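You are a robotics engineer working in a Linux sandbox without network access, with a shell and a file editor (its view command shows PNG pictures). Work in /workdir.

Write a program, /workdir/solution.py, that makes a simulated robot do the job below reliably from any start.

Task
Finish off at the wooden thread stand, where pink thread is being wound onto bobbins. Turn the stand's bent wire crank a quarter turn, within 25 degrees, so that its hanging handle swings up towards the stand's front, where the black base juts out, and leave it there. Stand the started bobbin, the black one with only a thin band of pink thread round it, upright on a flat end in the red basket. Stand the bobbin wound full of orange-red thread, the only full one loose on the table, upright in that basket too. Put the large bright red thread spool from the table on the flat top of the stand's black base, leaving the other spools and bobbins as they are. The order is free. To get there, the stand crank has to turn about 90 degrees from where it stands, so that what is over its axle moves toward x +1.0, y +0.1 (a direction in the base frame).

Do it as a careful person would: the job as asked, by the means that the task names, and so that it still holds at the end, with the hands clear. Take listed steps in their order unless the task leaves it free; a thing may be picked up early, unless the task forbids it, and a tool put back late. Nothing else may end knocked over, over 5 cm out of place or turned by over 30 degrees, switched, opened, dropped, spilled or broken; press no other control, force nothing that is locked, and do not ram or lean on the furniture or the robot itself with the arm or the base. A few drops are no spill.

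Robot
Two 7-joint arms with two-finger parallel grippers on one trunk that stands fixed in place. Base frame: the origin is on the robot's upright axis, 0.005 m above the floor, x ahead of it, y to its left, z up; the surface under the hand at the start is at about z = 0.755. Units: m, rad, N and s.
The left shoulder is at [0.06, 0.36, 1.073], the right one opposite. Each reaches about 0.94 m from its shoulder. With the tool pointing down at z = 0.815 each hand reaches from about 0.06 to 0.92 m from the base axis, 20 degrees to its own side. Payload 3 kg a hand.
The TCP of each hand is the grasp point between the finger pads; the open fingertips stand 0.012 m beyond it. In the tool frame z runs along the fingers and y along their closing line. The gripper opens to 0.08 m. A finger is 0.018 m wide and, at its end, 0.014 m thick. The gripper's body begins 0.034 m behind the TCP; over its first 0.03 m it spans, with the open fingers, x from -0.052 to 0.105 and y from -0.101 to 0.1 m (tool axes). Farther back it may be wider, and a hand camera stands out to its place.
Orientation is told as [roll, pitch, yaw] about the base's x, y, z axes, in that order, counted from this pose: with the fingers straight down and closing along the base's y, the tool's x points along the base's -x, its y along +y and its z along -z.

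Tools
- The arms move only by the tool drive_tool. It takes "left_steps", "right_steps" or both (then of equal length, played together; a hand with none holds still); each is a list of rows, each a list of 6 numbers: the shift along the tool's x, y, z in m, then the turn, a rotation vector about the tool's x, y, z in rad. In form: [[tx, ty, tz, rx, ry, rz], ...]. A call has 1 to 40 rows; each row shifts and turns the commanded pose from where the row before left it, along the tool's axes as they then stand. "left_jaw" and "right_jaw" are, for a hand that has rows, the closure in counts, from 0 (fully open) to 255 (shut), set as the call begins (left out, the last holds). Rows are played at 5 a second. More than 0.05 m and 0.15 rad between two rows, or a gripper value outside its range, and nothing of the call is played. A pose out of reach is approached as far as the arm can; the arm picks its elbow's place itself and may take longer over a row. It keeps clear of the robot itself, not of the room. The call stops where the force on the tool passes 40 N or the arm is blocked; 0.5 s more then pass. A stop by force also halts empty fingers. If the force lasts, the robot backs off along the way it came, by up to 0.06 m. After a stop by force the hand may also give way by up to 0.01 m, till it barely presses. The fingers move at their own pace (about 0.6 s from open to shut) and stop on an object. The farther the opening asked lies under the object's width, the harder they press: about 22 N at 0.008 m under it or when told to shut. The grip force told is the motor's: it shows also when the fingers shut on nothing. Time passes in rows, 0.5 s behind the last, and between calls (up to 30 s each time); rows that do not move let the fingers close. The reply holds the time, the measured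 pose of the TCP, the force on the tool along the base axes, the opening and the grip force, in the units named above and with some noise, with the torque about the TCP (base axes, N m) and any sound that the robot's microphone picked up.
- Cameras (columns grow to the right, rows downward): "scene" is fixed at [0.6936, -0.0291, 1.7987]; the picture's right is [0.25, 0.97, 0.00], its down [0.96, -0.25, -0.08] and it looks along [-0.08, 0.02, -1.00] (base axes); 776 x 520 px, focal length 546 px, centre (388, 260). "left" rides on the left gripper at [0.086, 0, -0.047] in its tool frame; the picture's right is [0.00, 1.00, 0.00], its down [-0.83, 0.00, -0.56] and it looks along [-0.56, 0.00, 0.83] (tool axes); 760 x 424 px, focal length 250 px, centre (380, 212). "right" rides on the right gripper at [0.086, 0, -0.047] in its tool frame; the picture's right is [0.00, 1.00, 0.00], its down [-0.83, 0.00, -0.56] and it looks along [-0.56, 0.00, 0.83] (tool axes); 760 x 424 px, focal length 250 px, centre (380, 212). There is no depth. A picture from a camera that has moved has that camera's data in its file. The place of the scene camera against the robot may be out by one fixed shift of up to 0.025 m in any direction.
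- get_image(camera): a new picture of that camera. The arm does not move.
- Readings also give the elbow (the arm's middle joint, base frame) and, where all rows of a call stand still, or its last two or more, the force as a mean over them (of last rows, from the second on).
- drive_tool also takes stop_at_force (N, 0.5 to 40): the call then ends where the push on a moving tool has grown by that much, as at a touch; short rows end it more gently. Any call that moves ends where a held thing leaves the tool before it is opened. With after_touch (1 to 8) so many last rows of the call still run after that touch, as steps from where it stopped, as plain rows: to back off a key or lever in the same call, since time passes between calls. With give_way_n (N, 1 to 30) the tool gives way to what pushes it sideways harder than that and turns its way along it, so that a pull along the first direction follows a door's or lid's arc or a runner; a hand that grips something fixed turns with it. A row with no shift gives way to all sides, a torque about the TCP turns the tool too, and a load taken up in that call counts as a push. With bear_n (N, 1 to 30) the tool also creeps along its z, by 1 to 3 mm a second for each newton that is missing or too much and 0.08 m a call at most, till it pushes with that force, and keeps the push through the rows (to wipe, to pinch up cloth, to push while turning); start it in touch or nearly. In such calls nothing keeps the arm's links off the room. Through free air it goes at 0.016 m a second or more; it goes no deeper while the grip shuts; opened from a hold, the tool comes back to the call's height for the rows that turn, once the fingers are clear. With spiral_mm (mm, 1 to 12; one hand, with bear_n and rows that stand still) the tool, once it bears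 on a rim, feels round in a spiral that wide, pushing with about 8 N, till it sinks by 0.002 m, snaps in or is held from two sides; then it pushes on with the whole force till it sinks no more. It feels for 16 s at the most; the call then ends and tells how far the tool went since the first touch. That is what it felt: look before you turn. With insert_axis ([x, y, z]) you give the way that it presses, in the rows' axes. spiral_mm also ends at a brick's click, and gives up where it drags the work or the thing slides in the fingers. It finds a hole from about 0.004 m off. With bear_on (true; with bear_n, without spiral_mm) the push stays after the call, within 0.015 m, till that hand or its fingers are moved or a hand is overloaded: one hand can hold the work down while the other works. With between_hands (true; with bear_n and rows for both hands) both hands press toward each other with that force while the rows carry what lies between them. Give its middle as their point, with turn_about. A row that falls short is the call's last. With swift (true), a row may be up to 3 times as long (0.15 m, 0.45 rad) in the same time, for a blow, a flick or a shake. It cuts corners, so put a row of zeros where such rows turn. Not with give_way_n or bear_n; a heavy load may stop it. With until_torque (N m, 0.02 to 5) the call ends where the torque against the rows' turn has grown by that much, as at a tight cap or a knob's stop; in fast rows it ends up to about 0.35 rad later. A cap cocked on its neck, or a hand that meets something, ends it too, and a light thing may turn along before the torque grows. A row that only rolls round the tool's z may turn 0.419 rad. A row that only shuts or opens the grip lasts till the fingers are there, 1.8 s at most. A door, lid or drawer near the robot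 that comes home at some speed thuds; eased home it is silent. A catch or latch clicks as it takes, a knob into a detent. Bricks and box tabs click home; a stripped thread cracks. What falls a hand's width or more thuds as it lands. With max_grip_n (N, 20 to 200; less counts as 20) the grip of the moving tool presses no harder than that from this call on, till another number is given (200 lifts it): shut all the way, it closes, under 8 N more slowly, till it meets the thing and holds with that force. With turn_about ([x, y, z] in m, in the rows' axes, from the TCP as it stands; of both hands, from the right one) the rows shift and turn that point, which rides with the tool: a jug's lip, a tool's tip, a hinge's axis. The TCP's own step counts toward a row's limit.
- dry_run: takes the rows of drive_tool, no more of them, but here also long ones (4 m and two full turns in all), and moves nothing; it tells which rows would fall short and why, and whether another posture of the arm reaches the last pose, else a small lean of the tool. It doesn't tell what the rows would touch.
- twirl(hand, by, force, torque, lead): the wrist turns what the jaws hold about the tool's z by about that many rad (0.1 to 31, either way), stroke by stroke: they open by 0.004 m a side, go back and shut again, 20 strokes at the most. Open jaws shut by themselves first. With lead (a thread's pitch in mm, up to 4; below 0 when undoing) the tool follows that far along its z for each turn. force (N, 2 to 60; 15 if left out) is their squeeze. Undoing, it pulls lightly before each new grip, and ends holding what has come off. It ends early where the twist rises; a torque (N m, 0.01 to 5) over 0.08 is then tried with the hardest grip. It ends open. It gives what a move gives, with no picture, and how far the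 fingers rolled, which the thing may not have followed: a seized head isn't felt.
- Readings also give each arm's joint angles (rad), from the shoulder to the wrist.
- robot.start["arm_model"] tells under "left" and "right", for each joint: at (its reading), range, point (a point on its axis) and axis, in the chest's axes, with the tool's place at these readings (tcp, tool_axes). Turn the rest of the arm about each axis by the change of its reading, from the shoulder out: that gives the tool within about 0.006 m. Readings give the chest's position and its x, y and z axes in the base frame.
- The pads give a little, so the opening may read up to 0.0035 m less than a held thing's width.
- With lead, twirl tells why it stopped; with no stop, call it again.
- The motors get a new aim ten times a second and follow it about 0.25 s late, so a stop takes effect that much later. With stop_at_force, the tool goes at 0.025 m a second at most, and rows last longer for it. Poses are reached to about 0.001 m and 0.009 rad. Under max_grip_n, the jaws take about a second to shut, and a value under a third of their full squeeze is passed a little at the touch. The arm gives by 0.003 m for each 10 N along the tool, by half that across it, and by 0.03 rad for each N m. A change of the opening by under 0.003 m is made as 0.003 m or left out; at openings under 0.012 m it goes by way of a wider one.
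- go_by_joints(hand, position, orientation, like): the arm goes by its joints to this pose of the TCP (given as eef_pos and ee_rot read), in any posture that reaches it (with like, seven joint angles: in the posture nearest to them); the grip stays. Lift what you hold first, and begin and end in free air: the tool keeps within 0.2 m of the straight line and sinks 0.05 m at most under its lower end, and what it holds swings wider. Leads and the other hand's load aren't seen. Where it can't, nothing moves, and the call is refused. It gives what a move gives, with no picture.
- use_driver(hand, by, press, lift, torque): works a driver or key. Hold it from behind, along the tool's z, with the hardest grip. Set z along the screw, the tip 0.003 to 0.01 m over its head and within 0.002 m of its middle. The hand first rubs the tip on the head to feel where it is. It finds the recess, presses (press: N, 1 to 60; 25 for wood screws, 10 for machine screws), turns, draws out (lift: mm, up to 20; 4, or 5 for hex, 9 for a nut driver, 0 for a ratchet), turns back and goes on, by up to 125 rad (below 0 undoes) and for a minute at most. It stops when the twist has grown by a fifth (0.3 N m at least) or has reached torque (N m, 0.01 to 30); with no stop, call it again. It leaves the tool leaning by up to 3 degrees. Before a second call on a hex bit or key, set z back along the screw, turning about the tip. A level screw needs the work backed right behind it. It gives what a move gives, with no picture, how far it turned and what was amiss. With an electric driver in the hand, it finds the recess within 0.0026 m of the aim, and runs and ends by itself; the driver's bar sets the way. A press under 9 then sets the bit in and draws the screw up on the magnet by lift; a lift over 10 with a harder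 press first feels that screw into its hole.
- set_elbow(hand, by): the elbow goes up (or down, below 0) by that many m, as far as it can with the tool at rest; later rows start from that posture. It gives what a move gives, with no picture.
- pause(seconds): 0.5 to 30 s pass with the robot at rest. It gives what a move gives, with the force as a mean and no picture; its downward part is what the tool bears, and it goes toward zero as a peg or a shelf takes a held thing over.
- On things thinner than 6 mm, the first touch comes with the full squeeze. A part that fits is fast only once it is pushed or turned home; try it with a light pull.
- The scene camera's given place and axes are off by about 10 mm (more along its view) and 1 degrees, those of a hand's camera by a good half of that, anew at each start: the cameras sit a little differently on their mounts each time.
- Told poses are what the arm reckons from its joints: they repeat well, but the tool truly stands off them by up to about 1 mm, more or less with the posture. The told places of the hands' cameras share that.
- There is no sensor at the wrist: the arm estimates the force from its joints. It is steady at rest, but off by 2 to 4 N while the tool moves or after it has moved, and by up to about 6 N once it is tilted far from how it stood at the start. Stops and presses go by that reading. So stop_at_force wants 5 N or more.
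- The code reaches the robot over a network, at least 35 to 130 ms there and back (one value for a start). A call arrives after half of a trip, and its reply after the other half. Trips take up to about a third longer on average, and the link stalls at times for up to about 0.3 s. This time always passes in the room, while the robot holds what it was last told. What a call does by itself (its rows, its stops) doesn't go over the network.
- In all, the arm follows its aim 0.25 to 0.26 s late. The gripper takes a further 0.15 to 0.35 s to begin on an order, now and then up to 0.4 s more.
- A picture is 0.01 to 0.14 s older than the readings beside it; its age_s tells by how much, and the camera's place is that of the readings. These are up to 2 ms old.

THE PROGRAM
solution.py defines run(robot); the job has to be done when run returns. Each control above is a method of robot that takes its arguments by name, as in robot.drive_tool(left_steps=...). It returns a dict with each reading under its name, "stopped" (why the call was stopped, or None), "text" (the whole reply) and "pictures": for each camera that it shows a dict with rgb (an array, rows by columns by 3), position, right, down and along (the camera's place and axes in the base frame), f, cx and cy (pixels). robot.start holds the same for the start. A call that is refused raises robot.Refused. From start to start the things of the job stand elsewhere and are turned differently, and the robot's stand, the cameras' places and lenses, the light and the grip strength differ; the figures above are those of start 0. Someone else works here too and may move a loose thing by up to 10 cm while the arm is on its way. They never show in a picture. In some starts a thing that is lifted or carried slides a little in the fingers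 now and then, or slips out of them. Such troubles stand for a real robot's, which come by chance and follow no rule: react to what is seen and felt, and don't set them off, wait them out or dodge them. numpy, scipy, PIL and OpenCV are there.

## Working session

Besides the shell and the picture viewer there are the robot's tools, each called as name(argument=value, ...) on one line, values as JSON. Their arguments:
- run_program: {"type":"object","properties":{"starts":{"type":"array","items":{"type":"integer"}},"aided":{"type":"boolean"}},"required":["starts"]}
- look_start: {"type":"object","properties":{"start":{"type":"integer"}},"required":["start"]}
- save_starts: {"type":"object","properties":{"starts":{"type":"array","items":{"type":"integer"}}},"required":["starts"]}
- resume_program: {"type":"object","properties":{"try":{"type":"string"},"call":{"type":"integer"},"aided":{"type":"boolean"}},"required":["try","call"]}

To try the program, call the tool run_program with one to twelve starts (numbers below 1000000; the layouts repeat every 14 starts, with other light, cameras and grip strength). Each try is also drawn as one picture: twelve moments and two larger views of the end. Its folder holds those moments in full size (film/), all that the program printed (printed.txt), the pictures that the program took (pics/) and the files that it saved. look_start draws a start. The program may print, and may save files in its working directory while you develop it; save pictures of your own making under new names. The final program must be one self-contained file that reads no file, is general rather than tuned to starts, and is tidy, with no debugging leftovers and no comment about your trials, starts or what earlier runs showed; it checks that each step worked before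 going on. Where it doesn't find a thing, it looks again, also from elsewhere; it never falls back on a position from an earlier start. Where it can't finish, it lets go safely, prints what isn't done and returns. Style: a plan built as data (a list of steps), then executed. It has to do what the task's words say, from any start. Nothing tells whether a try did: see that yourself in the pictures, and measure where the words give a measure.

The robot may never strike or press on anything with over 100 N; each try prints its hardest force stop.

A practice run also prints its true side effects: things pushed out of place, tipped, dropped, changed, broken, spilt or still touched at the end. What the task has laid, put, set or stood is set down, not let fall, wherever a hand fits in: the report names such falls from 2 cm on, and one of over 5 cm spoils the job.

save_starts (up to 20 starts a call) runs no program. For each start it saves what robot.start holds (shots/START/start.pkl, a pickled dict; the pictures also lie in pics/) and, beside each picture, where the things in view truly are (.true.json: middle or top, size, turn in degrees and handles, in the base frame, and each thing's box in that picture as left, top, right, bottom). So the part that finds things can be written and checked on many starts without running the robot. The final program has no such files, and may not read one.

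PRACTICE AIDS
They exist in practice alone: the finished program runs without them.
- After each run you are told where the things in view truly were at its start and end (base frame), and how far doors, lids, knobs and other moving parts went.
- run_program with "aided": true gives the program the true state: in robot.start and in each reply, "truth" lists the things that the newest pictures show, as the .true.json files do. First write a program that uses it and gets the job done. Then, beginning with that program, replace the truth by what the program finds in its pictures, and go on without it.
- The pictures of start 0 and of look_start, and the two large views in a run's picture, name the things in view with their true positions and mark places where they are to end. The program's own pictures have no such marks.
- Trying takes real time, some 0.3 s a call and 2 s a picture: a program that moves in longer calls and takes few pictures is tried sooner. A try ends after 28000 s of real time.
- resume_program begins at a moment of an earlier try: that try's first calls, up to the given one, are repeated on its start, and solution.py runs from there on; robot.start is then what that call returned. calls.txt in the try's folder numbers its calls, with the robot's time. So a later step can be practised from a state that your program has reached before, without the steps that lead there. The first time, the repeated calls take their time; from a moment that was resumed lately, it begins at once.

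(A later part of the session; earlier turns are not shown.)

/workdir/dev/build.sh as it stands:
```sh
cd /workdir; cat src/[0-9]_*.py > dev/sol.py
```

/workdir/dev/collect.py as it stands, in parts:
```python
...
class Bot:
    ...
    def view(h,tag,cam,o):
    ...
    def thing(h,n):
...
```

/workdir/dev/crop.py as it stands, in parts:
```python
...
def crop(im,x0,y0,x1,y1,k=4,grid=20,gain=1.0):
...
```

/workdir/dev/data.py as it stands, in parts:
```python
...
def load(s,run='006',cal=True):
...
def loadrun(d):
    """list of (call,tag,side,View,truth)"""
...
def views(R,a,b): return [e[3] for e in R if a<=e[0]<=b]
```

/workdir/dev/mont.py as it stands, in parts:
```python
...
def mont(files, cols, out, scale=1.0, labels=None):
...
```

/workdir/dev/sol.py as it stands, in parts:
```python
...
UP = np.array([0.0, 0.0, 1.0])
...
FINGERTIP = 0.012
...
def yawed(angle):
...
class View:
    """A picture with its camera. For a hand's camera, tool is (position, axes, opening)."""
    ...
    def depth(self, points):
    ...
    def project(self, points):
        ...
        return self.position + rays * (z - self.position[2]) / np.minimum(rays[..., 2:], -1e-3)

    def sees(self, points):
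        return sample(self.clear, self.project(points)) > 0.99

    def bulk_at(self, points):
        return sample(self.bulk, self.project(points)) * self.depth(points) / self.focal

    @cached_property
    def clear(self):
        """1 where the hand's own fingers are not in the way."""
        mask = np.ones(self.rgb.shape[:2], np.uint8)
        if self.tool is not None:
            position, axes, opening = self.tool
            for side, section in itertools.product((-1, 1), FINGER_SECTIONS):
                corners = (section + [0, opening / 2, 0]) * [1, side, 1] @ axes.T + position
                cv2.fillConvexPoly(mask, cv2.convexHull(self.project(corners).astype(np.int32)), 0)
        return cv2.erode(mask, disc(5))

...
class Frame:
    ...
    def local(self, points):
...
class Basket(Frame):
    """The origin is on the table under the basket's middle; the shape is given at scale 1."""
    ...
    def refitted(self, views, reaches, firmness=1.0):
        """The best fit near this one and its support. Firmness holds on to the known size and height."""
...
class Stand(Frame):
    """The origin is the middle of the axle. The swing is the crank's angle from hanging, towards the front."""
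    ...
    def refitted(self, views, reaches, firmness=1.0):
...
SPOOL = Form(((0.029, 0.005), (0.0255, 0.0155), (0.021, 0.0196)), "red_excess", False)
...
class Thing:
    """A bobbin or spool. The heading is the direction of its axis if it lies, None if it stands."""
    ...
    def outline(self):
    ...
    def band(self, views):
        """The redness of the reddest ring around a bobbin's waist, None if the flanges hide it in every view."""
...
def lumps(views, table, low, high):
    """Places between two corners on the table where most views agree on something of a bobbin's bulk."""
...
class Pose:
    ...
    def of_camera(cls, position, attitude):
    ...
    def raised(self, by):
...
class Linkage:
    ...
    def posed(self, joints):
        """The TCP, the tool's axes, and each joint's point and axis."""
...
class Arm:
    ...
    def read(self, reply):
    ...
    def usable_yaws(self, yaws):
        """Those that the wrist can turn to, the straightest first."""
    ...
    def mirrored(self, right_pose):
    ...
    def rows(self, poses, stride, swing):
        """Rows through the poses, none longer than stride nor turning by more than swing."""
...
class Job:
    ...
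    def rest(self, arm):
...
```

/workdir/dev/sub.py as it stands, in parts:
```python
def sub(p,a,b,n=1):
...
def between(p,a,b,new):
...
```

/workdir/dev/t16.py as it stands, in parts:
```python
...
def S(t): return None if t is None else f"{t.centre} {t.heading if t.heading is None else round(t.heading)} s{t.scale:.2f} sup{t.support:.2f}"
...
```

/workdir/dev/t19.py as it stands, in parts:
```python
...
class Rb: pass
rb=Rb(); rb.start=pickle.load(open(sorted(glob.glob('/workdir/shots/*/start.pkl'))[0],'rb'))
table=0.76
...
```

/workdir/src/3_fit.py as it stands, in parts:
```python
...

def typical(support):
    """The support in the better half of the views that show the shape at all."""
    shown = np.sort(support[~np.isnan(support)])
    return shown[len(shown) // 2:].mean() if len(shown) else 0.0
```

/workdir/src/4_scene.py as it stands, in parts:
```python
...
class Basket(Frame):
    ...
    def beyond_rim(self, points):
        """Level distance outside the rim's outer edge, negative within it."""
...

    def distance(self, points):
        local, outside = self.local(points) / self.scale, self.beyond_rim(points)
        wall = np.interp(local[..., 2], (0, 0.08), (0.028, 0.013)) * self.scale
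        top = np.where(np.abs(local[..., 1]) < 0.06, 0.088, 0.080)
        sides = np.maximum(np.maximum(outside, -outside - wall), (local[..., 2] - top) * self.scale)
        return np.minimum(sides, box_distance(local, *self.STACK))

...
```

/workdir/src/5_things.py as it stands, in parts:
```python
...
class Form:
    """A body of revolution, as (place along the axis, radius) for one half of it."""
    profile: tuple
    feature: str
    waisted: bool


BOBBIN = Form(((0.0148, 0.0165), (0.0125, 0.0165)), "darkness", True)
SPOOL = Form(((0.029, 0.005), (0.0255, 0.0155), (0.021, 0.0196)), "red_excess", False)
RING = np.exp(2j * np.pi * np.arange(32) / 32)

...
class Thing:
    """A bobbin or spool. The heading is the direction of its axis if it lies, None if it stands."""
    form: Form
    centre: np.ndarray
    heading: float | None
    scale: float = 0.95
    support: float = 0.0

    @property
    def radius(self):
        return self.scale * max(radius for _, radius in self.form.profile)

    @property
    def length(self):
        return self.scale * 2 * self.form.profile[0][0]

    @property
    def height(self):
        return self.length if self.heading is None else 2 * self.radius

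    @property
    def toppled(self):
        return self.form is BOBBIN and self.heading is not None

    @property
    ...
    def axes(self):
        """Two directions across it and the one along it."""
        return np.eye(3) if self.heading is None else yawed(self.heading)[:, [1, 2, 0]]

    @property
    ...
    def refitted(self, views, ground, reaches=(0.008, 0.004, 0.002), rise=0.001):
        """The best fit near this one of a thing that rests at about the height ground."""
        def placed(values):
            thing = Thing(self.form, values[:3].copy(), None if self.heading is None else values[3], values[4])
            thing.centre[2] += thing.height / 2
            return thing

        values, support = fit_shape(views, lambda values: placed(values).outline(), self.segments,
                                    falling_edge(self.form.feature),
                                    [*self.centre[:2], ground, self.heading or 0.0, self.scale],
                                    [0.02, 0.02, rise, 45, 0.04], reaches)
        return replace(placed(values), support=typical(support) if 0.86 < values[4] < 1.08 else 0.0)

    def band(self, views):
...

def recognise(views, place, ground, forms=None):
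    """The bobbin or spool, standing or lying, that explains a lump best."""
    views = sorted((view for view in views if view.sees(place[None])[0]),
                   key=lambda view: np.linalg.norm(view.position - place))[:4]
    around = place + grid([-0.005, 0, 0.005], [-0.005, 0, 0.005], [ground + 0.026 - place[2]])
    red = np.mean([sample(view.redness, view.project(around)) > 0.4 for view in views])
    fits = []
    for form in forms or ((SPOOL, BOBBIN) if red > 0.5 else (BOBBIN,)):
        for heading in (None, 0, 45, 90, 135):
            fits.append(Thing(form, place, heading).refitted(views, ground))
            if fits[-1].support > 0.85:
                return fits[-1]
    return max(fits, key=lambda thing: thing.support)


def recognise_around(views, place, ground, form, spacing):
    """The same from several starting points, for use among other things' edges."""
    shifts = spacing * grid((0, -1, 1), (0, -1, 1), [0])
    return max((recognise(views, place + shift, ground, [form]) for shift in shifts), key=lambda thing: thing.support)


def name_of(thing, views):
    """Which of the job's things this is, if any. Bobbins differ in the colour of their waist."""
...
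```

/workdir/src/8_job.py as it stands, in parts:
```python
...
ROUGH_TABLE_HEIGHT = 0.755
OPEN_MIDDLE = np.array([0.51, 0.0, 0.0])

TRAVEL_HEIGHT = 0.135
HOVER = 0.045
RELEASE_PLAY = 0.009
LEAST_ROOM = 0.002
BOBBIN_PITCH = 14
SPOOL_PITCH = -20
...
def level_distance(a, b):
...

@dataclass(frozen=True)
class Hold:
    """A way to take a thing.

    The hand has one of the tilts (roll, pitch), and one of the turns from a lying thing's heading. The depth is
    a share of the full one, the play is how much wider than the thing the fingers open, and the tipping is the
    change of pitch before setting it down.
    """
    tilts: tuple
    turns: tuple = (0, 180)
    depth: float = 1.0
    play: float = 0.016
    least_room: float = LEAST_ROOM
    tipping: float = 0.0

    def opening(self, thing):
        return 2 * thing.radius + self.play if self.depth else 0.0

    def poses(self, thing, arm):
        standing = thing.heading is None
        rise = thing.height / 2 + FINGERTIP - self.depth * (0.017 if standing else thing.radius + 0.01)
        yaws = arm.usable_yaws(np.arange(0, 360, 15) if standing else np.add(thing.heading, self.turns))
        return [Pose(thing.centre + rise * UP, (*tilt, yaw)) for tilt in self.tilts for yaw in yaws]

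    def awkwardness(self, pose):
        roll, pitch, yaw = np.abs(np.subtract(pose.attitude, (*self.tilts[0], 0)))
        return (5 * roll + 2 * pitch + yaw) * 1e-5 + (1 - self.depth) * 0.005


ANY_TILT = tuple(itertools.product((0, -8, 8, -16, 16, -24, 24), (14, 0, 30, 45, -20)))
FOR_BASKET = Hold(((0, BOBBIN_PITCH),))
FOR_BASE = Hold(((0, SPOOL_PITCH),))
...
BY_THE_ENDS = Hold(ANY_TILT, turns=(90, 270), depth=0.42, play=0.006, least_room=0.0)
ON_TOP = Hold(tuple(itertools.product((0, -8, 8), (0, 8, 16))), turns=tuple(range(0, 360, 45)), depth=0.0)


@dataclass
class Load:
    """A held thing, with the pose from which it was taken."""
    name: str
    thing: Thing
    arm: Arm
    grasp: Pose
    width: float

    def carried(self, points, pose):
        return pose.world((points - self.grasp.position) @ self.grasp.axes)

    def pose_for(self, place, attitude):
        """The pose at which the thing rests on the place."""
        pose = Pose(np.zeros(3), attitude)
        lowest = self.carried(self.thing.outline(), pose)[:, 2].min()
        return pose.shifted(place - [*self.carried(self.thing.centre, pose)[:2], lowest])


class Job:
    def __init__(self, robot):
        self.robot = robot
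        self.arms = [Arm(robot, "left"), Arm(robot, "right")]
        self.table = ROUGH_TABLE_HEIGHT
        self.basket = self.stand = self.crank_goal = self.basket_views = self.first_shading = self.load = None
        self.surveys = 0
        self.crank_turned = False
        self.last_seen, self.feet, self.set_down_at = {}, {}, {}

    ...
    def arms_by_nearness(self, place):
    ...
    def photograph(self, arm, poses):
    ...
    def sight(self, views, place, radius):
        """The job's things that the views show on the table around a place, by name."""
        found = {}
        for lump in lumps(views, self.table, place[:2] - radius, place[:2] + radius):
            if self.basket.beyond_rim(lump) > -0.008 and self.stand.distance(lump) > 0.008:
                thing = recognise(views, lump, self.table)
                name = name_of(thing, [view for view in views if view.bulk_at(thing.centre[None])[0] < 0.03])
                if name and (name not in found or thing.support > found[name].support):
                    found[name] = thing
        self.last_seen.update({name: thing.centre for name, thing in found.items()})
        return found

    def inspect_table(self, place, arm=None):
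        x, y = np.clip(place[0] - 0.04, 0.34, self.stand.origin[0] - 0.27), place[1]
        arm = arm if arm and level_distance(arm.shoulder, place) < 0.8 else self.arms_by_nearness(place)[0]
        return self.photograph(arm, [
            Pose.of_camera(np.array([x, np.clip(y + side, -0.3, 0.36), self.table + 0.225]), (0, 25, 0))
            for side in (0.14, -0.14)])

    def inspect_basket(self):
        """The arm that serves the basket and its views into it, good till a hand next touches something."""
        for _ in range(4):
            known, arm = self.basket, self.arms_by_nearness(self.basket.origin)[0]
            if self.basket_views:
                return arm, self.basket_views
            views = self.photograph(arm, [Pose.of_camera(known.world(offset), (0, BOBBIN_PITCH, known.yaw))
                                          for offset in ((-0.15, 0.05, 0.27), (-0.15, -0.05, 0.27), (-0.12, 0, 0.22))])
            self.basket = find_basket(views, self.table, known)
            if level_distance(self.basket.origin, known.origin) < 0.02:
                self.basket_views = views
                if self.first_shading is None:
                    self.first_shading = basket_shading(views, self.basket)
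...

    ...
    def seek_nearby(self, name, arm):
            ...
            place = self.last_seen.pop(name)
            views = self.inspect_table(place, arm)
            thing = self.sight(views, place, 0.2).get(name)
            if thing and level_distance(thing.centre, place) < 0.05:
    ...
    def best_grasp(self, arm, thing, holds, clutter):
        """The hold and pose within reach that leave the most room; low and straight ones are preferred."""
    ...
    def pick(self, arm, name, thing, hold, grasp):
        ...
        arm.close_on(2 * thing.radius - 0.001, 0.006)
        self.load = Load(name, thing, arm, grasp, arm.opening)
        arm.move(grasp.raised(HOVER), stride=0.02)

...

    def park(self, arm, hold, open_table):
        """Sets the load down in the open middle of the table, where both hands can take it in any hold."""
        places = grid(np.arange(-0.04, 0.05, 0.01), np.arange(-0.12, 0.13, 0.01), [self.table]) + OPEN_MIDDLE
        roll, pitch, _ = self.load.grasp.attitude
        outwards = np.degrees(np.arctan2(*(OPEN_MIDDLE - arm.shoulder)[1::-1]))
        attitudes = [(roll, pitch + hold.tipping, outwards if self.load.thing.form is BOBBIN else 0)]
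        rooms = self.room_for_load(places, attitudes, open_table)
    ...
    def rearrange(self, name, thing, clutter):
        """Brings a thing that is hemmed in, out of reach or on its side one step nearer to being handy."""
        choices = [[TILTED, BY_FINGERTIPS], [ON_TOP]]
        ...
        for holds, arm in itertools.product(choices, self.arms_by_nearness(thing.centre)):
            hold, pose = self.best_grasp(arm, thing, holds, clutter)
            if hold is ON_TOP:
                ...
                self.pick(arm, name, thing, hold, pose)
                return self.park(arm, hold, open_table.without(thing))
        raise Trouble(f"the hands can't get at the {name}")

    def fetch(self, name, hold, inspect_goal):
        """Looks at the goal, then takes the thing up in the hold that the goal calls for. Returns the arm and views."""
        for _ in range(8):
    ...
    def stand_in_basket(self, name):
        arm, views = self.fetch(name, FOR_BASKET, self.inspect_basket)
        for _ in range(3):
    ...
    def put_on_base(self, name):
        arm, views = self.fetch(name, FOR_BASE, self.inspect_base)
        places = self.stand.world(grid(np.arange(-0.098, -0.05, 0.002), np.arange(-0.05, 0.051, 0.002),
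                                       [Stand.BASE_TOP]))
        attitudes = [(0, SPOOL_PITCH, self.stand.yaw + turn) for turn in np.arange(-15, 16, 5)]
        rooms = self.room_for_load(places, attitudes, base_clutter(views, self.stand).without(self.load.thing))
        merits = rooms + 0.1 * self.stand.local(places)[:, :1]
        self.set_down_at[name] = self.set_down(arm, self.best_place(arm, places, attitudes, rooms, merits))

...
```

View /workdir/dev/o.png

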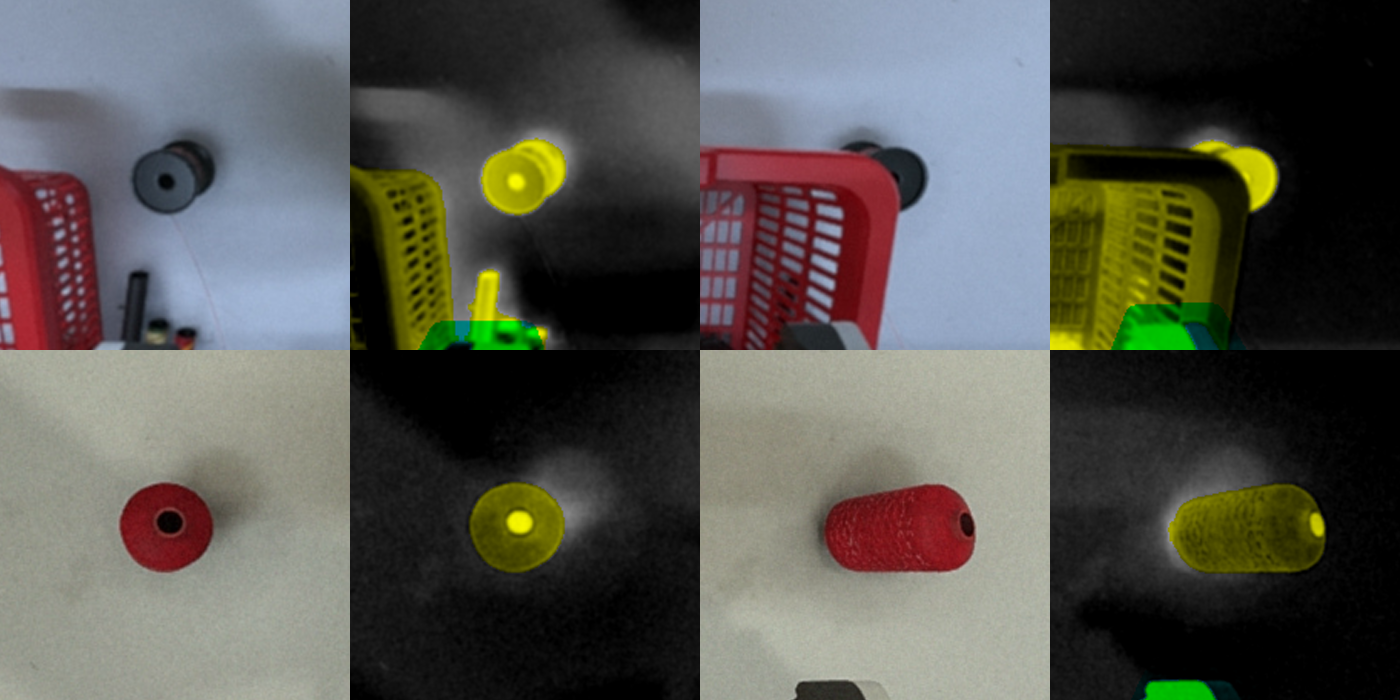

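```bash
cd /workdir/dev; cat t2.py | head -30; cat t16.py | head; cat > t32.py <<'E'
from t16 import *
R=loadrun('018_start17'); vs=views(R,153,158); tab=0.7505
print([[t for t in e[4] if 'large' in t['name']] for e in R if e[0]==158])
L=lumps(vs,tab,np.array([.45,.05]),np.array([.6,.2])); print(L)
ims=[]
for p in (L[0],np.array([0.529,0.126,0.766])):
  for h in (None,0,45,90,135):
    t=Thing(SPOOL,p,h).refitted(vs,tab); print(h,S(t))
    if h is None:
        for v in vs:
            v2=View.__new__(View); v2.__dict__.update(v.__dict__); v2.rgb=v.rgb.copy()
            im=crop(v2,t.centre,0.05,400,1); c=v.project(t.centre[None])[0]; r=0.05*v.focal/v.depth(t.centre[None])[0]
            px=(v.project(t.outline())-c)*200/r+200
            cv2.polylines(im,[cv2.convexHull(px.astype(np.int32))],True,(0,255,0),1); ims.append(im)
mont(ims,4,'o.png')
vs=views(R,129,152); L=lumps(vs,tab,np.array([.45,.05]),np.array([.6,.2])); print(L)
vs=sorted((v for v in vs if v.sees(L[:1])[0]),key=lambda v:np.linalg.norm(v.position-L[0]))[:4]; print([v.position for v in vs])
for h in (None,0,45,90,135):
    t=Thing(SPOOL,L[0],h).refitted(vs,tab); print(h,S(t))
E
python t32.py
```

```text
from data import *
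def show(v,th,size=0.04,extra=None):
    p=v.project(th.centre); k=size*v.focal/v.depth(th.centre); z=100/k
    M=np.array([[z,0,100-p[0]*z],[0,z,100-p[1]*z]]); im=cv2.warpAffine(bgr(v),M,(200,200),flags=cv2.INTER_CUBIC)
    pts=th.outline(); rec,n,f,st=match_edges(v,pts,th.segments,falling_edge(th.form.feature),0.002)
    dots(im,(v.project(rec@pts)-p)*z+99.5,(0,255,255)); dots(im,(f-p)*z+99.5,(255,0,0))
    return im
if __name__=='__main__':
  ims=[]
  for s in [2,7,8,9]:
    D,T=load(s); z=T['wound bobbin']['foot_top_z'][0]; V=D['right','over']
    L=lumps(V,z,(0.2,-0.6),(1.0,0.6))
    for n in ['started bobbin','wound bobbin']:
        c=np.array(T[n]['centre']); p=min(L,key=lambda p:np.linalg.norm(p-c))
        vs=sorted((view for view in V if view.sees(p[None])[0]),key=lambda view: np.linalg.norm(view.position - p))[:4]
        th=Thing(BOBBIN,p,None).refitted(vs,z); t2=Thing(BOBBIN,c,None).refitted(vs,z)
        print(s,n,(p-c)*1000,len(vs),(th.centre-c)*1000,th.support,(t2.centre-c)*1000,t2.support)
        ims+=[show(v,th) for v in vs]+[np.zeros((200,200,3),np.uint8)]*(4-len(vs))
  mont(ims,8,'m1.png')
from t8 import *
import itertools
def groups(R,tag,n):
    E=[e for e in R if e[1].endswith(tag)]; return [[e[3] for e in E[i:i+n]] for i in range(0,len(E),n)],[e[0] for e in E[::n]]
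def S(t): return None if t is None else f"{t.centre} {t.heading if t.heading is None else round(t.heading)} s{t.scale:.2f} sup{t.support:.2f}"
if __name__=='__main__':
  for run in sys.argv[1:]:
    R=loadrun(run); V=[e[3] for e in R if e[2]=='right'][:8]; b=find_basket(V,0.755); st=find_stand(V,b); first=None
    for A,c in zip(*groups(R,'inspect_basket',3)):
        b=find_basket(A,b.origin[2],b); m=basket_shading(A,b)
[[{'name': 'large thread spool', 'centre': [0.53, 0.125, 0.781], 'size': [0.04, 0.039, 0.058], 'yaw': -168.0, 'tilt': 151, 'foot_top_z': [0.743, 0.819]}]]
[[0.534  0.122  0.7665]]
None [0.5324 0.123  0.7791] None s0.98 sup0.42
0 [0.5372 0.1227 0.7701] 3 s1.00 sup0.40
45 [0.5398 0.1255 0.768 ] 36 s0.93 sup0.40
90 [0.5315 0.1158 0.7706] 90 s1.00 sup0.35
135 [0.5348 0.1176 0.7692] 129 s0.98 sup0.51
None [0.5306 0.1239 0.7779] None s0.98 sup0.40
0 [0.5233 0.1204 0.7695] 9 s0.97 sup0.44
45 [0.5326 0.1281 0.7683] 45 s0.92 sup0.47
90 [0.5309 0.1336 0.7698] 92 s1.03 sup0.81
135 [0.5253 0.1283 0.7683] 134 s0.94 sup0.45
[[0.534  0.125  0.7665]]
[array([0.5949, 0.1209, 1.0891]), array([0.4952, 0.0208, 1.0909]), array([ 0.4932, -0.0179,  1.0822]), array([0.495 , 0.2606, 1.0899])]
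None [0.5334 0.1214 0.7776] None s0.93 sup0.64
0 [0.5304 0.1207 0.7663] 3 s0.79 sup0.00
45 [0.5385 0.13   0.7705] 47 s1.02 sup0.52
90 [0.5312 0.13   0.7697] 100 s0.97 sup0.98
135 [0.5271 0.1267 0.7689] 134 s0.95 sup0.77
```

View /workdir/dev/o.png

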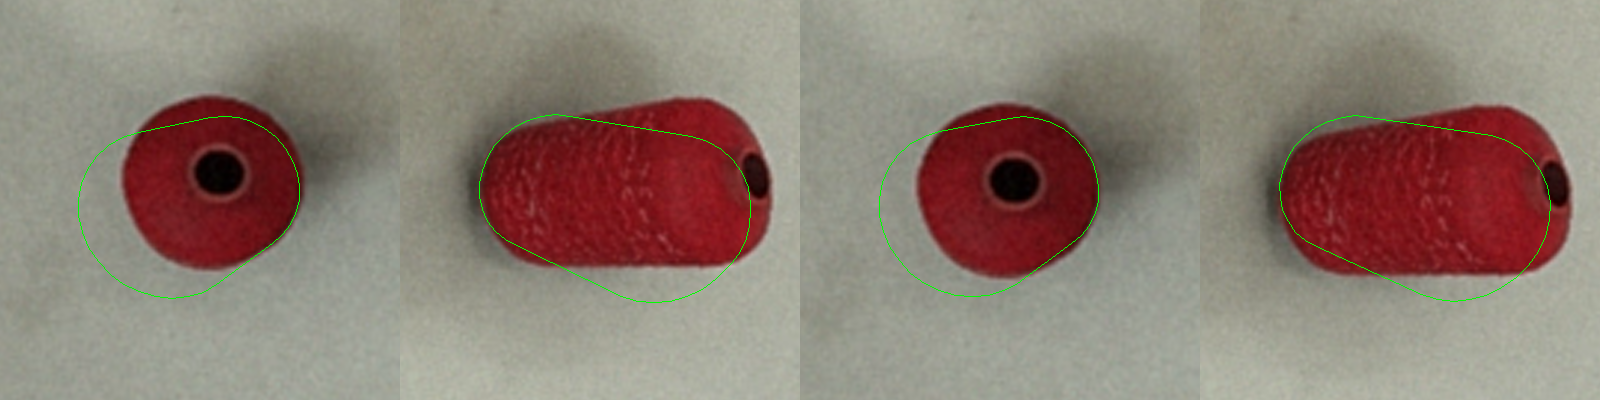

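```bash
cd /workdir/dev; cat > t33.py <<'E'
from data import *
S0=pickle.load(open(glob.glob('/workdir/shots/*/start.pkl')[0],'rb'))
class Rb: start=S0
def trace(arm,joints,rows):
    L=arm.linkage; aim,aim_axes,_,_=L.posed(joints); worst=9; over=-9
    for half_row in np.repeat(rows,2,axis=0)/2:
        aim,aim_axes=aim+aim_axes@half_row[:3],aim_axes@cv2.Rodrigues(half_row[3:])[0]
        tcp,tool,points,axes=L.posed(joints)
        lag=np.concatenate([aim-tcp,cv2.Rodrigues(aim_axes@tool.T)[0][:,0]])
        joints=joints+np.linalg.pinv(np.hstack([np.cross(axes,tcp-points),axes]).T)@lag
        m=((joints[:,None]-L.model['range'])*[1,-1]).min(axis=1)
        if m.min()<worst: worst=m.min(); k=m.argmin()
        over=max(over,(L.outward*(points[:5,1]-points[0,1])).max())
    return f'margin {worst:.2f} joint {k+1} overhang {over:.3f} {joints.round(2)}'
def neutral(side):
    a=Arm(Rb,side); a.pose=a.mirrored(a.NEUTRAL_POSE); J=pickle.load(open('/workdir/runs/018_start25/joints.pkl','rb'))
    a.joints=np.array([j[5] for j in J if j[2]==side and j[9] is None][0]); return a
if __name__=='__main__':
  for side in('left','right'):
    a=neutral(side); print(a.joints)
    for p in ([0.4707,0.1716,0.7837],[0.443,0.158,0.785],[0.40,0.2,0.785]):
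        for pitch in (-20,-12,-5):
            g=Pose(np.array(p),(0,pitch,2)); print(side,p,pitch,trace(a,a.joints,a.rows([g.raised(0.11),g],0.04,8)))
E
python t33.py; grep -B3 -A3 "FOR_BASE) -> (None" ../runs/018_start25/trace.txt ../runs/018_start16/trace.txt | cut -c1-250
```

```text
[ 0.384  0.059 -0.061  1.97   0.005  1.115  0.319]
left [0.4707, 0.1716, 0.7837] -20 margin -0.02 joint 7 overhang 0.008 [ 0.45  0.41 -0.16  2.42 -1.76  0.05  2.1 ]
left [0.4707, 0.1716, 0.7837] -12 margin 0.37 joint 4 overhang 0.006 [ 0.57  0.37 -0.22  2.58 -0.67  0.    1.07]
left [0.4707, 0.1716, 0.7837] -5 margin 0.43 joint 4 overhang 0.003 [ 0.46  0.35 -0.04  2.57 -0.16  0.14  0.61]
left [0.443, 0.158, 0.785] -20 margin -0.08 joint 7 overhang 0.013 [ 0.32  0.37  0.03  2.48 -1.8   0.14  2.16]
left [0.443, 0.158, 0.785] -12 margin 0.31 joint 4 overhang 0.011 [ 0.58  0.35 -0.22  2.6  -0.92  0.02  1.34]
left [0.443, 0.158, 0.785] -5 margin 0.37 joint 4 overhang 0.008 [ 0.5   0.32 -0.04  2.63 -0.24  0.12  0.73]
left [0.4, 0.2, 0.785] -20 margin -0.14 joint 7 overhang 0.031 [-0.37  0.35  0.63  2.64 -2.02  0.31  2.22]
left [0.4, 0.2, 0.785] -12 margin 0.13 joint 4 overhang 0.025 [ 0.23  0.29  0.    2.65 -1.58  0.06  1.84]
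left [0.4, 0.2, 0.785] -5 margin 0.18 joint 4 overhang 0.024 [ 0.47  0.24 -0.1   2.8  -0.41  0.03  0.81]
[ 0.382  0.058 -0.061  1.972  0.005  1.112  0.318]
right [0.4707, 0.1716, 0.7837] -20 margin 0.63 joint 7 overhang -0.000 [ 0.95  0.74 -0.04  1.82 -0.62  0.43  1.45]
right [0.4707, 0.1716, 0.7837] -12 margin 0.86 joint 7 overhang -0.000 [ 0.89  0.75  0.04  1.79 -0.39  0.5   1.21]
right [0.4707, 0.1716, 0.7837] -5 margin 0.96 joint 2 overhang -0.000 [ 0.84  0.76  0.09  1.74 -0.23  0.6   1.05]
right [0.443, 0.158, 0.785] -20 margin 0.54 joint 7 overhang -0.000 [ 0.96  0.68 -0.03  1.92 -0.7   0.4   1.54]
right [0.443, 0.158, 0.785] -12 margin 0.80 joint 7 overhang -0.000 [ 0.9   0.69  0.05  1.9  -0.44  0.46  1.28]
right [0.443, 0.158, 0.785] -5 margin 0.94 joint 4 overhang -0.000 [ 0.84  0.7   0.1   1.86 -0.25  0.54  1.1 ]
right [0.4, 0.2, 0.785] -20 margin 0.46 joint 7 overhang -0.000 [ 1.02  0.71  0.03  1.86 -0.71  0.48  1.62]
right [0.4, 0.2, 0.785] -12 margin 0.69 joint 7 overhang -0.000 [ 0.96  0.71  0.08  1.84 -0.47  0.52  1.38]
right [0.4, 0.2, 0.785] -5 margin 0.87 joint 7 overhang -0.000 [ 0.91  0.73  0.13  1.81 -0.29  0.58  1.2 ]
../runs/018_start25/trace.txt-#106 t153    name T(S,[0.4707 0.1716 0.7817],2,s0.979,sup0.99) 0.6959 large spool
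../runs/018_start25/trace.txt-#106 t153 sight [2] [0.4718 0.1719 0.7813] 0.2000 -> {large spool:T(S,[0.4707 0.1716 0.7817],2,s0.979,sup0.99)} 
../runs/018_start25/trace.txt-#106 t153 locate large spool left -> (T(S,[0.4707 0.1716 0.7817],2,s0.979,sup0.99),.) 
../runs/018_start25/trace.txt:#107 t155 best_grasp left T(S,[0.4707 0.1716 0.7817],2,s0.979,sup0.99) (FOR_BASE) -> (None,None) 
../runs/018_start25/trace.txt-#108 t155 best_grasp left T(S,[0.4707 0.1716 0.7817],2,s0.979,sup0.99) (TILTED,BY_FINGERTIPS) -> (TILTED,P([0.4707 0.1716 0.7837],[0.  0.  2.1])) 
../runs/018_start25/trace.txt-#115 t165   fit /pick T(S,[0.4706 0.1717 0.7817],2,s0.978,sup0.95)
../runs/018_start25/trace.txt-#116 t168 feel left P([0.4706 0.1717 0.7837],[0.  0.  2.1]) 0.0050 8 -> None [0.1725 0.4275 0.6849]
--
../runs/018_start16/trace.txt-#104 t146    name T(S,[0.4427 0.158  0.7835],0,s0.975,sup1.00) 0.6960 large spool
../runs/018_start16/trace.txt-#104 t146 sight [2] [0.4435 0.1581 0.7839] 0.2000 -> {large spool:T(S,[0.4427 0.158  0.7835],0,s0.975,sup1.00)} 
../runs/018_start16/trace.txt-#104 t146 locate large spool left -> (T(S,[0.4427 0.158  0.7835],0,s0.975,sup1.00),.) 
../runs/018_start16/trace.txt:#105 t148 best_grasp left T(S,[0.4427 0.158  0.7835],0,s0.975,sup1.00) (FOR_BASE) -> (None,None) 
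../runs/018_start16/trace.txt-#106 t148 best_grasp left T(S,[0.4427 0.158  0.7835],0,s0.975,sup1.00) (TILTED,BY_FINGERTIPS) -> (TILTED,P([0.4427 0.158  0.7855],[0.  0.  0.3])) 
../runs/018_start16/trace.txt-#113 t158   fit /pick T(S,[0.4423 0.1573 0.7835],0,s0.980,sup0.96)
../runs/018_start16/trace.txt-#114 t160 feel left P([0.4423 0.1573 0.7855],[0.  0.  0.3]) 0.0050 8 -> None [ 0.41   -0.1499 -0.1525]
```

```bash
cd /workdir/dev; python - <<'E'
from sub import *
f='5_things.py'
sub(f,'''    """A body of revolution, as (place along the axis, radius) for one half of it."""
    profile: tuple
    feature: str
    waisted: bool


BOBBIN = Form(((0.0148, 0.0165), (0.0125, 0.0165)), "darkness", True)
SPOOL = Form(((0.029, 0.005), (0.0255, 0.0155), (0.021, 0.0196)), "red_excess", False)
''','''    """A body of revolution, as (place along the axis, radius) for one half, and the slopes at which it can rest."""
    profile: tuple
    slopes: tuple
    feature: str
    waisted: bool


STANDING, LEANING, LYING = 90, 61, 0
BOBBIN = Form(((0.0148, 0.0165), (0.0125, 0.0165)), (STANDING, LYING), "darkness", True)
SPOOL = Form(((0.029, 0.005), (0.0255, 0.0155), (0.021, 0.0196)), (LYING, STANDING, LEANING), "red_excess", False)
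''')
sub(f,'''    """A bobbin or spool. The heading is the direction of its axis if it lies, None if it stands."""
    form: Form
    centre: np.ndarray
    heading: float | None
    scale: float = 0.95
    support: float = 0.0
''','''    """A bobbin or spool, whose axis rises at the slope in the direction of the heading."""
    form: Form
    centre: np.ndarray
    slope: float
    heading: float
    scale: float = 0.95
    support: float = 0.0
    agreement: float = 0.0
''')
sub(f,'''        return self.length if self.heading is None else 2 * self.radius

    @property
    def toppled(self):
        return self.form is BOBBIN and self.heading is not None
''','''        return np.ptp(self.outline()[:, 2])
''')
sub(f,'''        return np.eye(3) if self.heading is None else yawed(self.heading)[:, [1, 2, 0]]
''','''        c, s = np.cos(np.radians(self.slope)), np.sin(np.radians(self.slope))
        return yawed(self.heading) @ np.array([[0.0, -s, c], [1.0, 0.0, 0.0], [0.0, c, s]])
''')
sub(f,'''            thing = Thing(self.form, values[:3].copy(), None if self.heading is None else values[3], values[4])
''','''            thing = Thing(self.form, values[:3].copy(), self.slope, values[3], values[4])
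''')
sub(f,'''ground, self.heading or 0.0, self.scale],''','''ground, self.heading, self.scale],''')
sub(f,'''        return replace(placed(values), support=typical(support) if 0.86 < values[4] < 1.08 else 0.0)
''','''        support = support * (0.86 < values[4] < 1.08)
        return replace(placed(values), support=typical(support), agreement=typical(support, share=1.0))
''')
sub(f,'''        for heading in (None, 0, 45, 90, 135):
            fits.append(Thing(form, place, heading).refitted(views, ground))
            if fits[-1].support > 0.85:
                return fits[-1]
    return max(fits, key=lambda thing: thing.support)
''','''        for slope in form.slopes:
            for heading in range(0, {STANDING: 1, LYING: 180, LEANING: 360}[slope], 45):
                fits.append(Thing(form, place, slope, heading).refitted(views, ground))
                if fits[-1].agreement > 0.85:
                    return fits[-1]
    return best_of(fits)
''')
sub(f,'''    return max((recognise(views, place + shift, ground, [form]) for shift in shifts), key=lambda thing: thing.support)
''','''    return best_of(recognise(views, place + shift, ground, [form]) for shift in shifts)
''')
sub(f,'''def recognise(views, place, ground, forms=None):
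    """The bobbin or spool, standing or lying, that explains a lump best."""
''','''def best_of(fits):
    return max(fits, key=lambda thing: thing.support + thing.agreement)


def recognise(views, place, ground, forms=None):
    """The bobbin or spool, in any of its resting poses, that explains a lump best."""
''')
sub(f,'''    @property
    def axes(self):
        """Two directions''','''    @cached_property
    def axes(self):
        """Two directions''')
sub('3_fit.py','''def typical(support):
    """The support in the better half of the views that show the shape at all."""
    shown = np.sort(support[~np.isnan(support)])
    return shown[len(shown) // 2:].mean() if len(shown) else 0.0
''','''def typical(support, share=0.5):
    """The mean support in the better share of the views that show the shape at all."""
    shown = np.sort(support[~np.isnan(support)])
    return shown[int(len(shown) * (1 - share)):].mean() if len(shown) else 0.0
''')
sub('4_scene.py','''    def distance(self, points):
        local, outside''','''    def hides(self, place, eye):
        """Whether it stands between an eye and a small thing outside it."""
        climb = (self.origin[2] + 0.08 * self.scale - place[2]) / (eye[2] - place[2])
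        return self.beyond_rim(place + climb * (eye - place)) < 0.012

    def distance(self, points):
        local, outside''')
E
grep -n "heading\|toppled" ../src/[678]*.py debug_tail.py exp_*.py t16.py
```

```text
../src/8_job.py:33:    The hand has one of the tilts (roll, pitch), and one of the turns from a lying thing's heading. The depth is
../src/8_job.py:48:        standing = thing.heading is None
../src/8_job.py:50:        yaws = arm.usable_yaws(np.arange(0, 360, 15) if standing else np.add(thing.heading, self.turns))
../src/8_job.py:265:        """The thing as it is now, and what stands around it. If it has toppled, it heads away from its foot."""
../src/8_job.py:269:                if thing.heading is not None and (self.feet.get(name, thing.centre) - thing.centre) @ thing.axis > 0:
../src/8_job.py:270:                    thing.heading += 180
../src/8_job.py:294:            turn = 0 if thing.heading is None else seen.heading - thing.heading
../src/8_job.py:370:        if thing.toppled:
../src/8_job.py:387:            _, grasp = self.best_grasp(arm, thing, [] if thing.toppled else [hold], clutter)
../src/8_job.py:449:        return thing.heading is None and thing.support > 0.7
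debug_tail.py:9:    if isinstance(x, Thing): return f"T({'B' if x.form is BOBBIN else 'S'},{np.round(x.centre,4)},{x.heading if x.heading is None else round(x.heading)},s{x.scale:.3f},sup{x.support:.2f})"
t16.py:5:def S(t): return None if t is None else f"{t.centre} {t.heading if t.heading is None else round(t.heading)} s{t.scale:.2f} sup{t.support:.2f}"
```

```bash
cd /workdir/dev; python - <<'E'
from sub import *
sub('5_things.py','''            thing = Thing(self.form, values[:3].copy(), self.slope, values[3], values[4])
''','''            heading = 0.0 if self.slope == STANDING else values[3]
            thing = Thing(self.form, values[:3].copy(), self.slope, heading, values[4])
''')
f='8_job.py'
sub(f,'''OPEN_MIDDLE = np.array([0.51, 0.0, 0.0])
''','''OPEN_MIDDLE = np.array([0.51, 0.0, 0.0])
# The directions from a place on the table to the cameras that look at it, in pairs.
BEARINGS = (105, 255, 135, 225, 85, 275)
''')
between(f,'''@dataclass(frozen=True)
class Hold:''','''    def awkwardness''','''@dataclass(frozen=True)
class Hold:
    """A way to take a thing.

    The hand has one of the tilts (roll, pitch) and, unless the thing stands, one of the turns from its heading.
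    The depth is a share of the full one, the play is how much wider than the thing the fingers open, and the
    tipping is the change of pitch before setting it down. Some are only for certain (form, slope) pairs.
    """
    tilts: tuple
    turns: tuple = (0, 180)
    depth: float = 1.0
    play: float = 0.016
    least_room: float = LEAST_ROOM
    tipping: float = 0.0
    only_for: tuple = ()

    def opening(self, thing):
        return 2 * thing.radius + self.play if self.depth else 0.0

    def poses(self, thing, arm):
        if self.only_for and (thing.form, thing.slope) not in self.only_for:
            return []
        standing = thing.slope == STANDING
        rise = thing.height / 2 + FINGERTIP - self.depth * (0.017 if standing else thing.height / 2 + 0.01)
        yaws = arm.usable_yaws(np.arange(0, 360, 15) if standing else np.add(thing.heading, self.turns))
        return [Pose(thing.centre + rise * UP, (*tilt, yaw)) for tilt in self.tilts for yaw in yaws]

''')
between(f,'''FOR_BASKET = Hold''','''ON_TOP = ''','''FOR_BASKET = Hold(((0, BOBBIN_PITCH),), only_for=((BOBBIN, STANDING),))
FOR_BASE = Hold(((0, SPOOL_PITCH), (0, SPOOL_PITCH + 10)), only_for=((SPOOL, LYING), (SPOOL, STANDING)))
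UPRIGHTING = Hold(((0, 50),), turns=(0,), tipping=-77, only_for=((BOBBIN, LYING),))
LAYING = Hold(((0, SPOOL_PITCH + LEANING),), turns=(180,), tipping=-LEANING, only_for=((SPOOL, LEANING),))
TILTED = Hold(ANY_TILT)
BY_FINGERTIPS = Hold(ANY_TILT, depth=0.75, play=0.009, least_room=0.0)
BY_THE_ENDS = Hold(ANY_TILT, turns=(90, 270), depth=0.42, play=0.006, least_room=0.0, only_for=((BOBBIN, LYING),))
''')
sub(f,'''depth=0.0)
''','''depth=0.0)
REARRANGING = ([UPRIGHTING, LAYING], [TILTED, BY_FINGERTIPS, BY_THE_ENDS], [ON_TOP])
''')
sub(f,'''    arm: Arm
    grasp: Pose
    width: float

''','''    arm: Arm
    hold: Hold
    grasp: Pose
    width: float

    @property
    def tilt(self):
        """The roll and pitch at which it is meant to be set down."""
        return self.grasp.attitude[0], self.grasp.attitude[1] + self.hold.tipping

''')
sub(f,'''        self.surveys = 0
''','''        self.surveys = self.looks_since_grasp = 0
''')
between(f,'''        for lump in lumps(views''','''                if name and (''','''        for lump in lumps(views, self.table, place[:2] - radius, place[:2] + radius):
            unblocked = [view for view in views if view.sees(lump[None])[0] and view.bulk_at(lump[None])[0] < 0.03
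                         and not self.basket.hides(lump, view.position)]
            if unblocked and self.basket.beyond_rim(lump) > -0.008 and self.stand.distance(lump) > 0.008:
                thing = recognise(unblocked, lump, self.table)
                name = name_of(thing, unblocked)
''')
between(f,'''    def inspect_table(self''','''    def inspect_basket''','''    def inspect_table(self, place, arm, bearings=BEARINGS):
        """Two views of a place, from the first bearings at which the basket is not in the way."""
        if level_distance(arm.shoulder, place) > 0.8:
            arm = self.arms_by_nearness(place)[0]
        z = self.table + 0.225
        eyes = np.clip([place + 0.145 * yawed(bearing)[:, 0] for bearing in bearings],
                       (0.34, -0.3, z), (self.stand.origin[0] - 0.27, 0.36, z))
        eyes = sorted(eyes, key=lambda eye: self.basket.hides(np.array([*place[:2], self.table + 0.016]), eye))[:2]
        pitches = [np.clip(35 - np.degrees(np.arctan2(place[0] - eye[0], 0.225)), 0, 30) for eye in eyes]
        return self.photograph(arm, [Pose.of_camera(eye, (0, pitch, 0)) for eye, pitch in zip(eyes, pitches)])

''')
sub(f,'''            views = self.inspect_table(place, arm)
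''','''            views = self.inspect_table(place, arm, np.roll(BEARINGS, -2 * self.looks_since_grasp))
            self.looks_since_grasp += 1
''')
sub(f,'''If it has toppled, it heads away from its foot."""''','''If it lies, it heads away from its foot."""''')
sub(f,'''if thing.heading is not None and (self.feet''','''if thing.slope == LYING and (self.feet''')
sub(f,'''            turn = 0 if thing.heading is None else seen.heading - thing.heading
''','''            turn = seen.heading - thing.heading
''')
sub(f,'''        self.load = Load(name, thing, arm, grasp, arm.opening)
''','''        self.load, self.looks_since_grasp = Load(name, thing, arm, hold, grasp, arm.opening), 0
''')
sub(f,'def park(self, arm, hold, open_table):','def park(self, arm, open_table):')
sub(f,'''        roll, pitch, _ = self.load.grasp.attitude
''','')
sub(f,'''[(roll, pitch + hold.tipping, outwards''','''[(*self.load.tilt, outwards''')
between(f,'''        """Brings a thing that is hemmed in''','''            hold, pose = self.best_grasp''','''        """Brings a thing that is hemmed in, out of reach or toppled one step nearer to being handy."""
        for holds, arm in itertools.product(REARRANGING, self.arms_by_nearness(thing.centre)):
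''')
sub(f,'self.park(arm, hold, open_table','self.park(arm, open_table')
sub(f,'''    def fetch(self, name, hold, inspect_goal):
        """Looks at the goal, then takes the thing up in the hold that the goal calls for. Returns the arm and views."""''','''    def fetch(self, name, holds, inspect_goal):
        """Looks at the goal, then takes the thing up in one of the holds. Returns the arm and its views of the goal."""''')
sub(f,'''            _, grasp = self.best_grasp(arm, thing, [] if thing.toppled else [hold], clutter)
''','''            hold, grasp = self.best_grasp(arm, thing, holds, clutter)
''')
sub(f,'self.fetch(name, FOR_BASKET,','self.fetch(name, [FOR_BASKET],')
sub(f,'self.fetch(name, FOR_BASE,','self.fetch(name, [FOR_BASE, LAYING],')
sub(f,'thing.heading is None and thing.support','thing.slope == STANDING and thing.support')
sub(f,'''        attitudes = [(0, SPOOL_PITCH, self.stand.yaw + turn) for turn in np.arange(-15, 16, 5)]
''','''        attitudes = [(*tilt, self.stand.yaw + turn) for tilt in {self.load.tilt, (0, SPOOL_PITCH)}
                     for turn in np.arange(-15, 16, 5)]
''')
sub(f,'''        merits = rooms + 0.1 * self.stand.local(places)[:, :1]
''','''        merits = rooms + 0.1 * self.stand.local(places)[:, :1] + [attitude[:2] == self.load.tilt for attitude in attitudes]
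''')
s=open('debug_tail.py').read()
s=s.replace("{x.heading if x.heading is None else round(x.heading)},s{x.scale:.3f},sup{x.support:.2f})","{x.slope}/{round(x.heading)},s{x.scale:.3f},sup{x.support:.2f}/{x.agreement:.2f})")
open('debug_tail.py','w').write(s)
s=open('t16.py').read()
s=s.replace("{t.heading if t.heading is None else round(t.heading)} s{t.scale:.2f} sup{t.support:.2f}","{t.slope}/{round(t.heading)} s{t.scale:.2f} sup{t.support:.2f}/{t.agreement:.2f}")
open('t16.py','w').write(s)
E
cat sub.py; cat > t34.py <<'E'
# replay every sight() of a run offline and compare with the truth
from t16 import *
import re
def job_of(run):
    tr=open(f'/workdir/runs/{run}/trace.txt').read(); j=Job.__new__(Job); j.last_seen={}
    m=re.search(r'find_stand \[8\] Basket\(\[([^\]]*)\],([-\d.]+),([-\d.]+)\) -> Stand\(\[([^\]]*)\],([-\d.]+),sw([-\d.]+)',tr)
    j.basket=Basket(np.array(m[1].split(),float),float(m[2]),float(m[3])); j.stand=Stand(np.array(m[4].split(),float),float(m[5]),float(m[6])); j.table=j.basket.origin[2]
    return j,tr
if __name__=='__main__':
  for run in sys.argv[1:]:
    R=loadrun(run); j,tr=job_of(run); n=0
    for m in re.finditer(r'#(\d+) t\d+ sight \[(\d+)\] \[([^\]]*)\] ([\d.]+)',tr):
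        if int(m[1])>R[-1][0] or n>8: break
        n+=1
        E=[e for e in R if e[0]<=int(m[1])][-int(m[2]):]; t0=time.time()
        f=j.sight([e[3] for e in E],np.array(m[3].split(),float),float(m[4]))
        out=[]
        for k,t in f.items():
            T=[x for e in E for x in (e[4] or []) if x['name']=={'large spool':'large thread spool'}.get(k,k)]
            d=min([np.linalg.norm(np.array(x['centre'])[:2]-t.centre[:2]) for x in T],default=-1)
            out.append(f"{k[:2]} {t.slope}/{round(t.heading)} {t.support:.2f}/{t.agreement:.2f} d{d*1000:.0f}")
        print(run[-7:],m[1],m[2],f'{time.time()-t0:.1f}s',' | '.join(out))
E
python t34.py 018_start17 018_start26 017_start20
```

```text
def sub(p,a,b,n=1):
    p='/workdir/src/'+p; s=open(p).read(); assert s.count(a)>=1,(p,a); open(p,'w').write(s.replace(a,b) if n==0 else s.replace(a,b,n))
def between(p,a,b,new):
    p='/workdir/src/'+p; s=open(p).read(); i=s.index(a); j=s.index(b,i); open(p,'w').write(s[:i]+new+s[j:])
start17 35 16 2.7s wo 90/0 1.00/1.00 d1 | st 90/0 1.00/1.00 d1 | la 0/-5 1.00/1.00 d0
start17 45 2 0.2s wo 90/0 1.00/1.00 d0 | la 0/-5 0.99/0.99 d1 | st 90/0 1.00/1.00 d1
start17 71 2 0.2s st 90/0 1.00/1.00 d1 | la 0/-5 0.99/0.89 d1
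start17 104 2 0.7s la 0/-5 1.00/0.99 d1
start17 124 2 0.6s la 61/123 1.00/0.96 d1
start17 152 10 3.2s la 61/122 1.00/1.00 d1
start17 158 2 1.0s la 61/119 1.00/1.00 d1
start17 190 10 2.9s la 61/122 1.00/1.00 d1
start17 195 2 0.8s la 61/119 1.00/0.99 d1
start26 35 16 2.2s la 0/2 1.00/1.00 d1 | wo 90/0 1.00/0.96 d1 | st 90/0 1.00/0.99 d1
start26 45 2 0.3s wo 90/0 1.00/1.00 d1 | st 90/0 1.00/1.00 d1
start26 73 2 0.2s la 0/2 1.00/0.99 d0 | st 90/0 1.00/1.00 d1
start26 85 2 0.2s la 0/2 1.00/1.00 d1 | st 90/0 1.00/1.00 d1
start26 91 2 0.2s la 0/2 1.00/1.00 d1
start26 115 10 3.5s la 0/2 1.00/0.99 d0 | st 90/0 1.00/1.00 d1
start26 120 2 0.3s la 0/2 0.98/0.98 d1
start26 144 10 2.7s la 0/2 1.00/0.99 d0 | st 90/0 1.00/1.00 d1
start26 150 2 0.3s la 0/2 0.98/0.98 d1
start20 35 16 2.5s wo 90/0 1.00/0.99 d0 | st 90/0 1.00/1.00 d0 | la 0/-5 1.00/1.00 d2
start20 45 2 0.3s wo 90/0 1.00/1.00 d0 | st 90/0 1.00/1.00 d1
start20 71 2 0.2s st 90/0 1.00/1.00 d0 | la 0/-5 1.00/0.99 d0
start20 104 2 0.4s la 0/-5 1.00/0.99 d1
start20 130 2 0.1s la 0/0 1.00/1.00 d1
start20 150 2 0.3s la 90/0 1.00/1.00 d1
start20 155 2 0.3s la 90/0 1.00/1.00 d1
```

```bash
cd /workdir/dev; cat > t35.py <<'E'
from t34 import *
R=loadrun('018_start26'); j,tr=job_of('018_start26')
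for a,b in((80,85),(86,91),(116,120)):
  for v in views(R,a,b):
    t=Thing(BOBBIN,np.array([0.6494,-0.0263,0.7715]),90,0,.96); print(v.position-t.centre,t.band([v]),j.basket.hides(t.centre,v.position))
E
python t35.py; python t34.py 017_start14 017_start15 017_start18 017_start19 017_start21 017_start22 018_start23 018_start24 018_start25 018_start27 018_start16 | awk '{ $3=$3; print}' | grep -E " 16 |0\.[0-8]./|d[3-9]|d[0-9][0-9]"
```

```text
[-0.1088  0.1613  0.2182] 0.17380023 False
[-0.1062 -0.1038  0.2106] 0.20091261 False
[-0.06    0.0972  0.2308] None False
[-0.0433 -0.1412  0.2118] 0.65876 True
[-0.0592  0.0959  0.2308] None False
[-0.044  -0.1417  0.211 ] 0.66082484 True
start14 35 16 2.7s la 0/6 1.00/1.00 d1 | wo 90/0 1.00/1.00 d2 | st 90/0 1.00/0.99 d0
start15 35 16 2.1s wo 90/0 1.00/1.00 d0 | la 0/-4 1.00/1.00 d1 | st 90/0 1.00/1.00 d1
start18 35 16 2.3s wo 90/0 1.00/0.98 d1 | la 0/-2 1.00/1.00 d2 | st 90/0 1.00/0.99 d1
start19 35 16 2.4s wo 90/0 1.00/0.99 d1 | la 0/0 1.00/1.00 d1 | st 90/0 1.00/1.00 d1
start21 35 16 3.1s wo 90/0 1.00/1.00 d1 | la 0/-6 1.00/0.99 d1 | st 90/0 1.00/1.00 d1
start22 35 16 3.0s wo 90/0 1.00/1.00 d1 | la 0/-6 1.00/1.00 d1 | st 90/0 1.00/1.00 d1
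start23 35 16 2.5s wo 90/0 1.00/0.98 d1 | st 90/0 1.00/1.00 d1 | la 0/-4 1.00/1.00 d0
start24 35 16 1.8s wo 90/0 1.00/1.00 d1 | la 0/4 1.00/1.00 d0 | st 90/0 1.00/1.00 d1
start25 35 16 2.2s la 0/2 1.00/0.99 d1 | wo 90/0 1.00/1.00 d0 | st 90/0 1.00/0.99 d1
start27 35 16 2.4s la 0/0 1.00/1.00 d1 | wo 90/0 1.00/1.00 d1 | st 90/0 1.00/1.00 d2
start16 35 16 2.6s wo 90/0 1.00/1.00 d1 | la 0/1 1.00/0.99 d1 | st 90/0 1.00/1.00 d1
```

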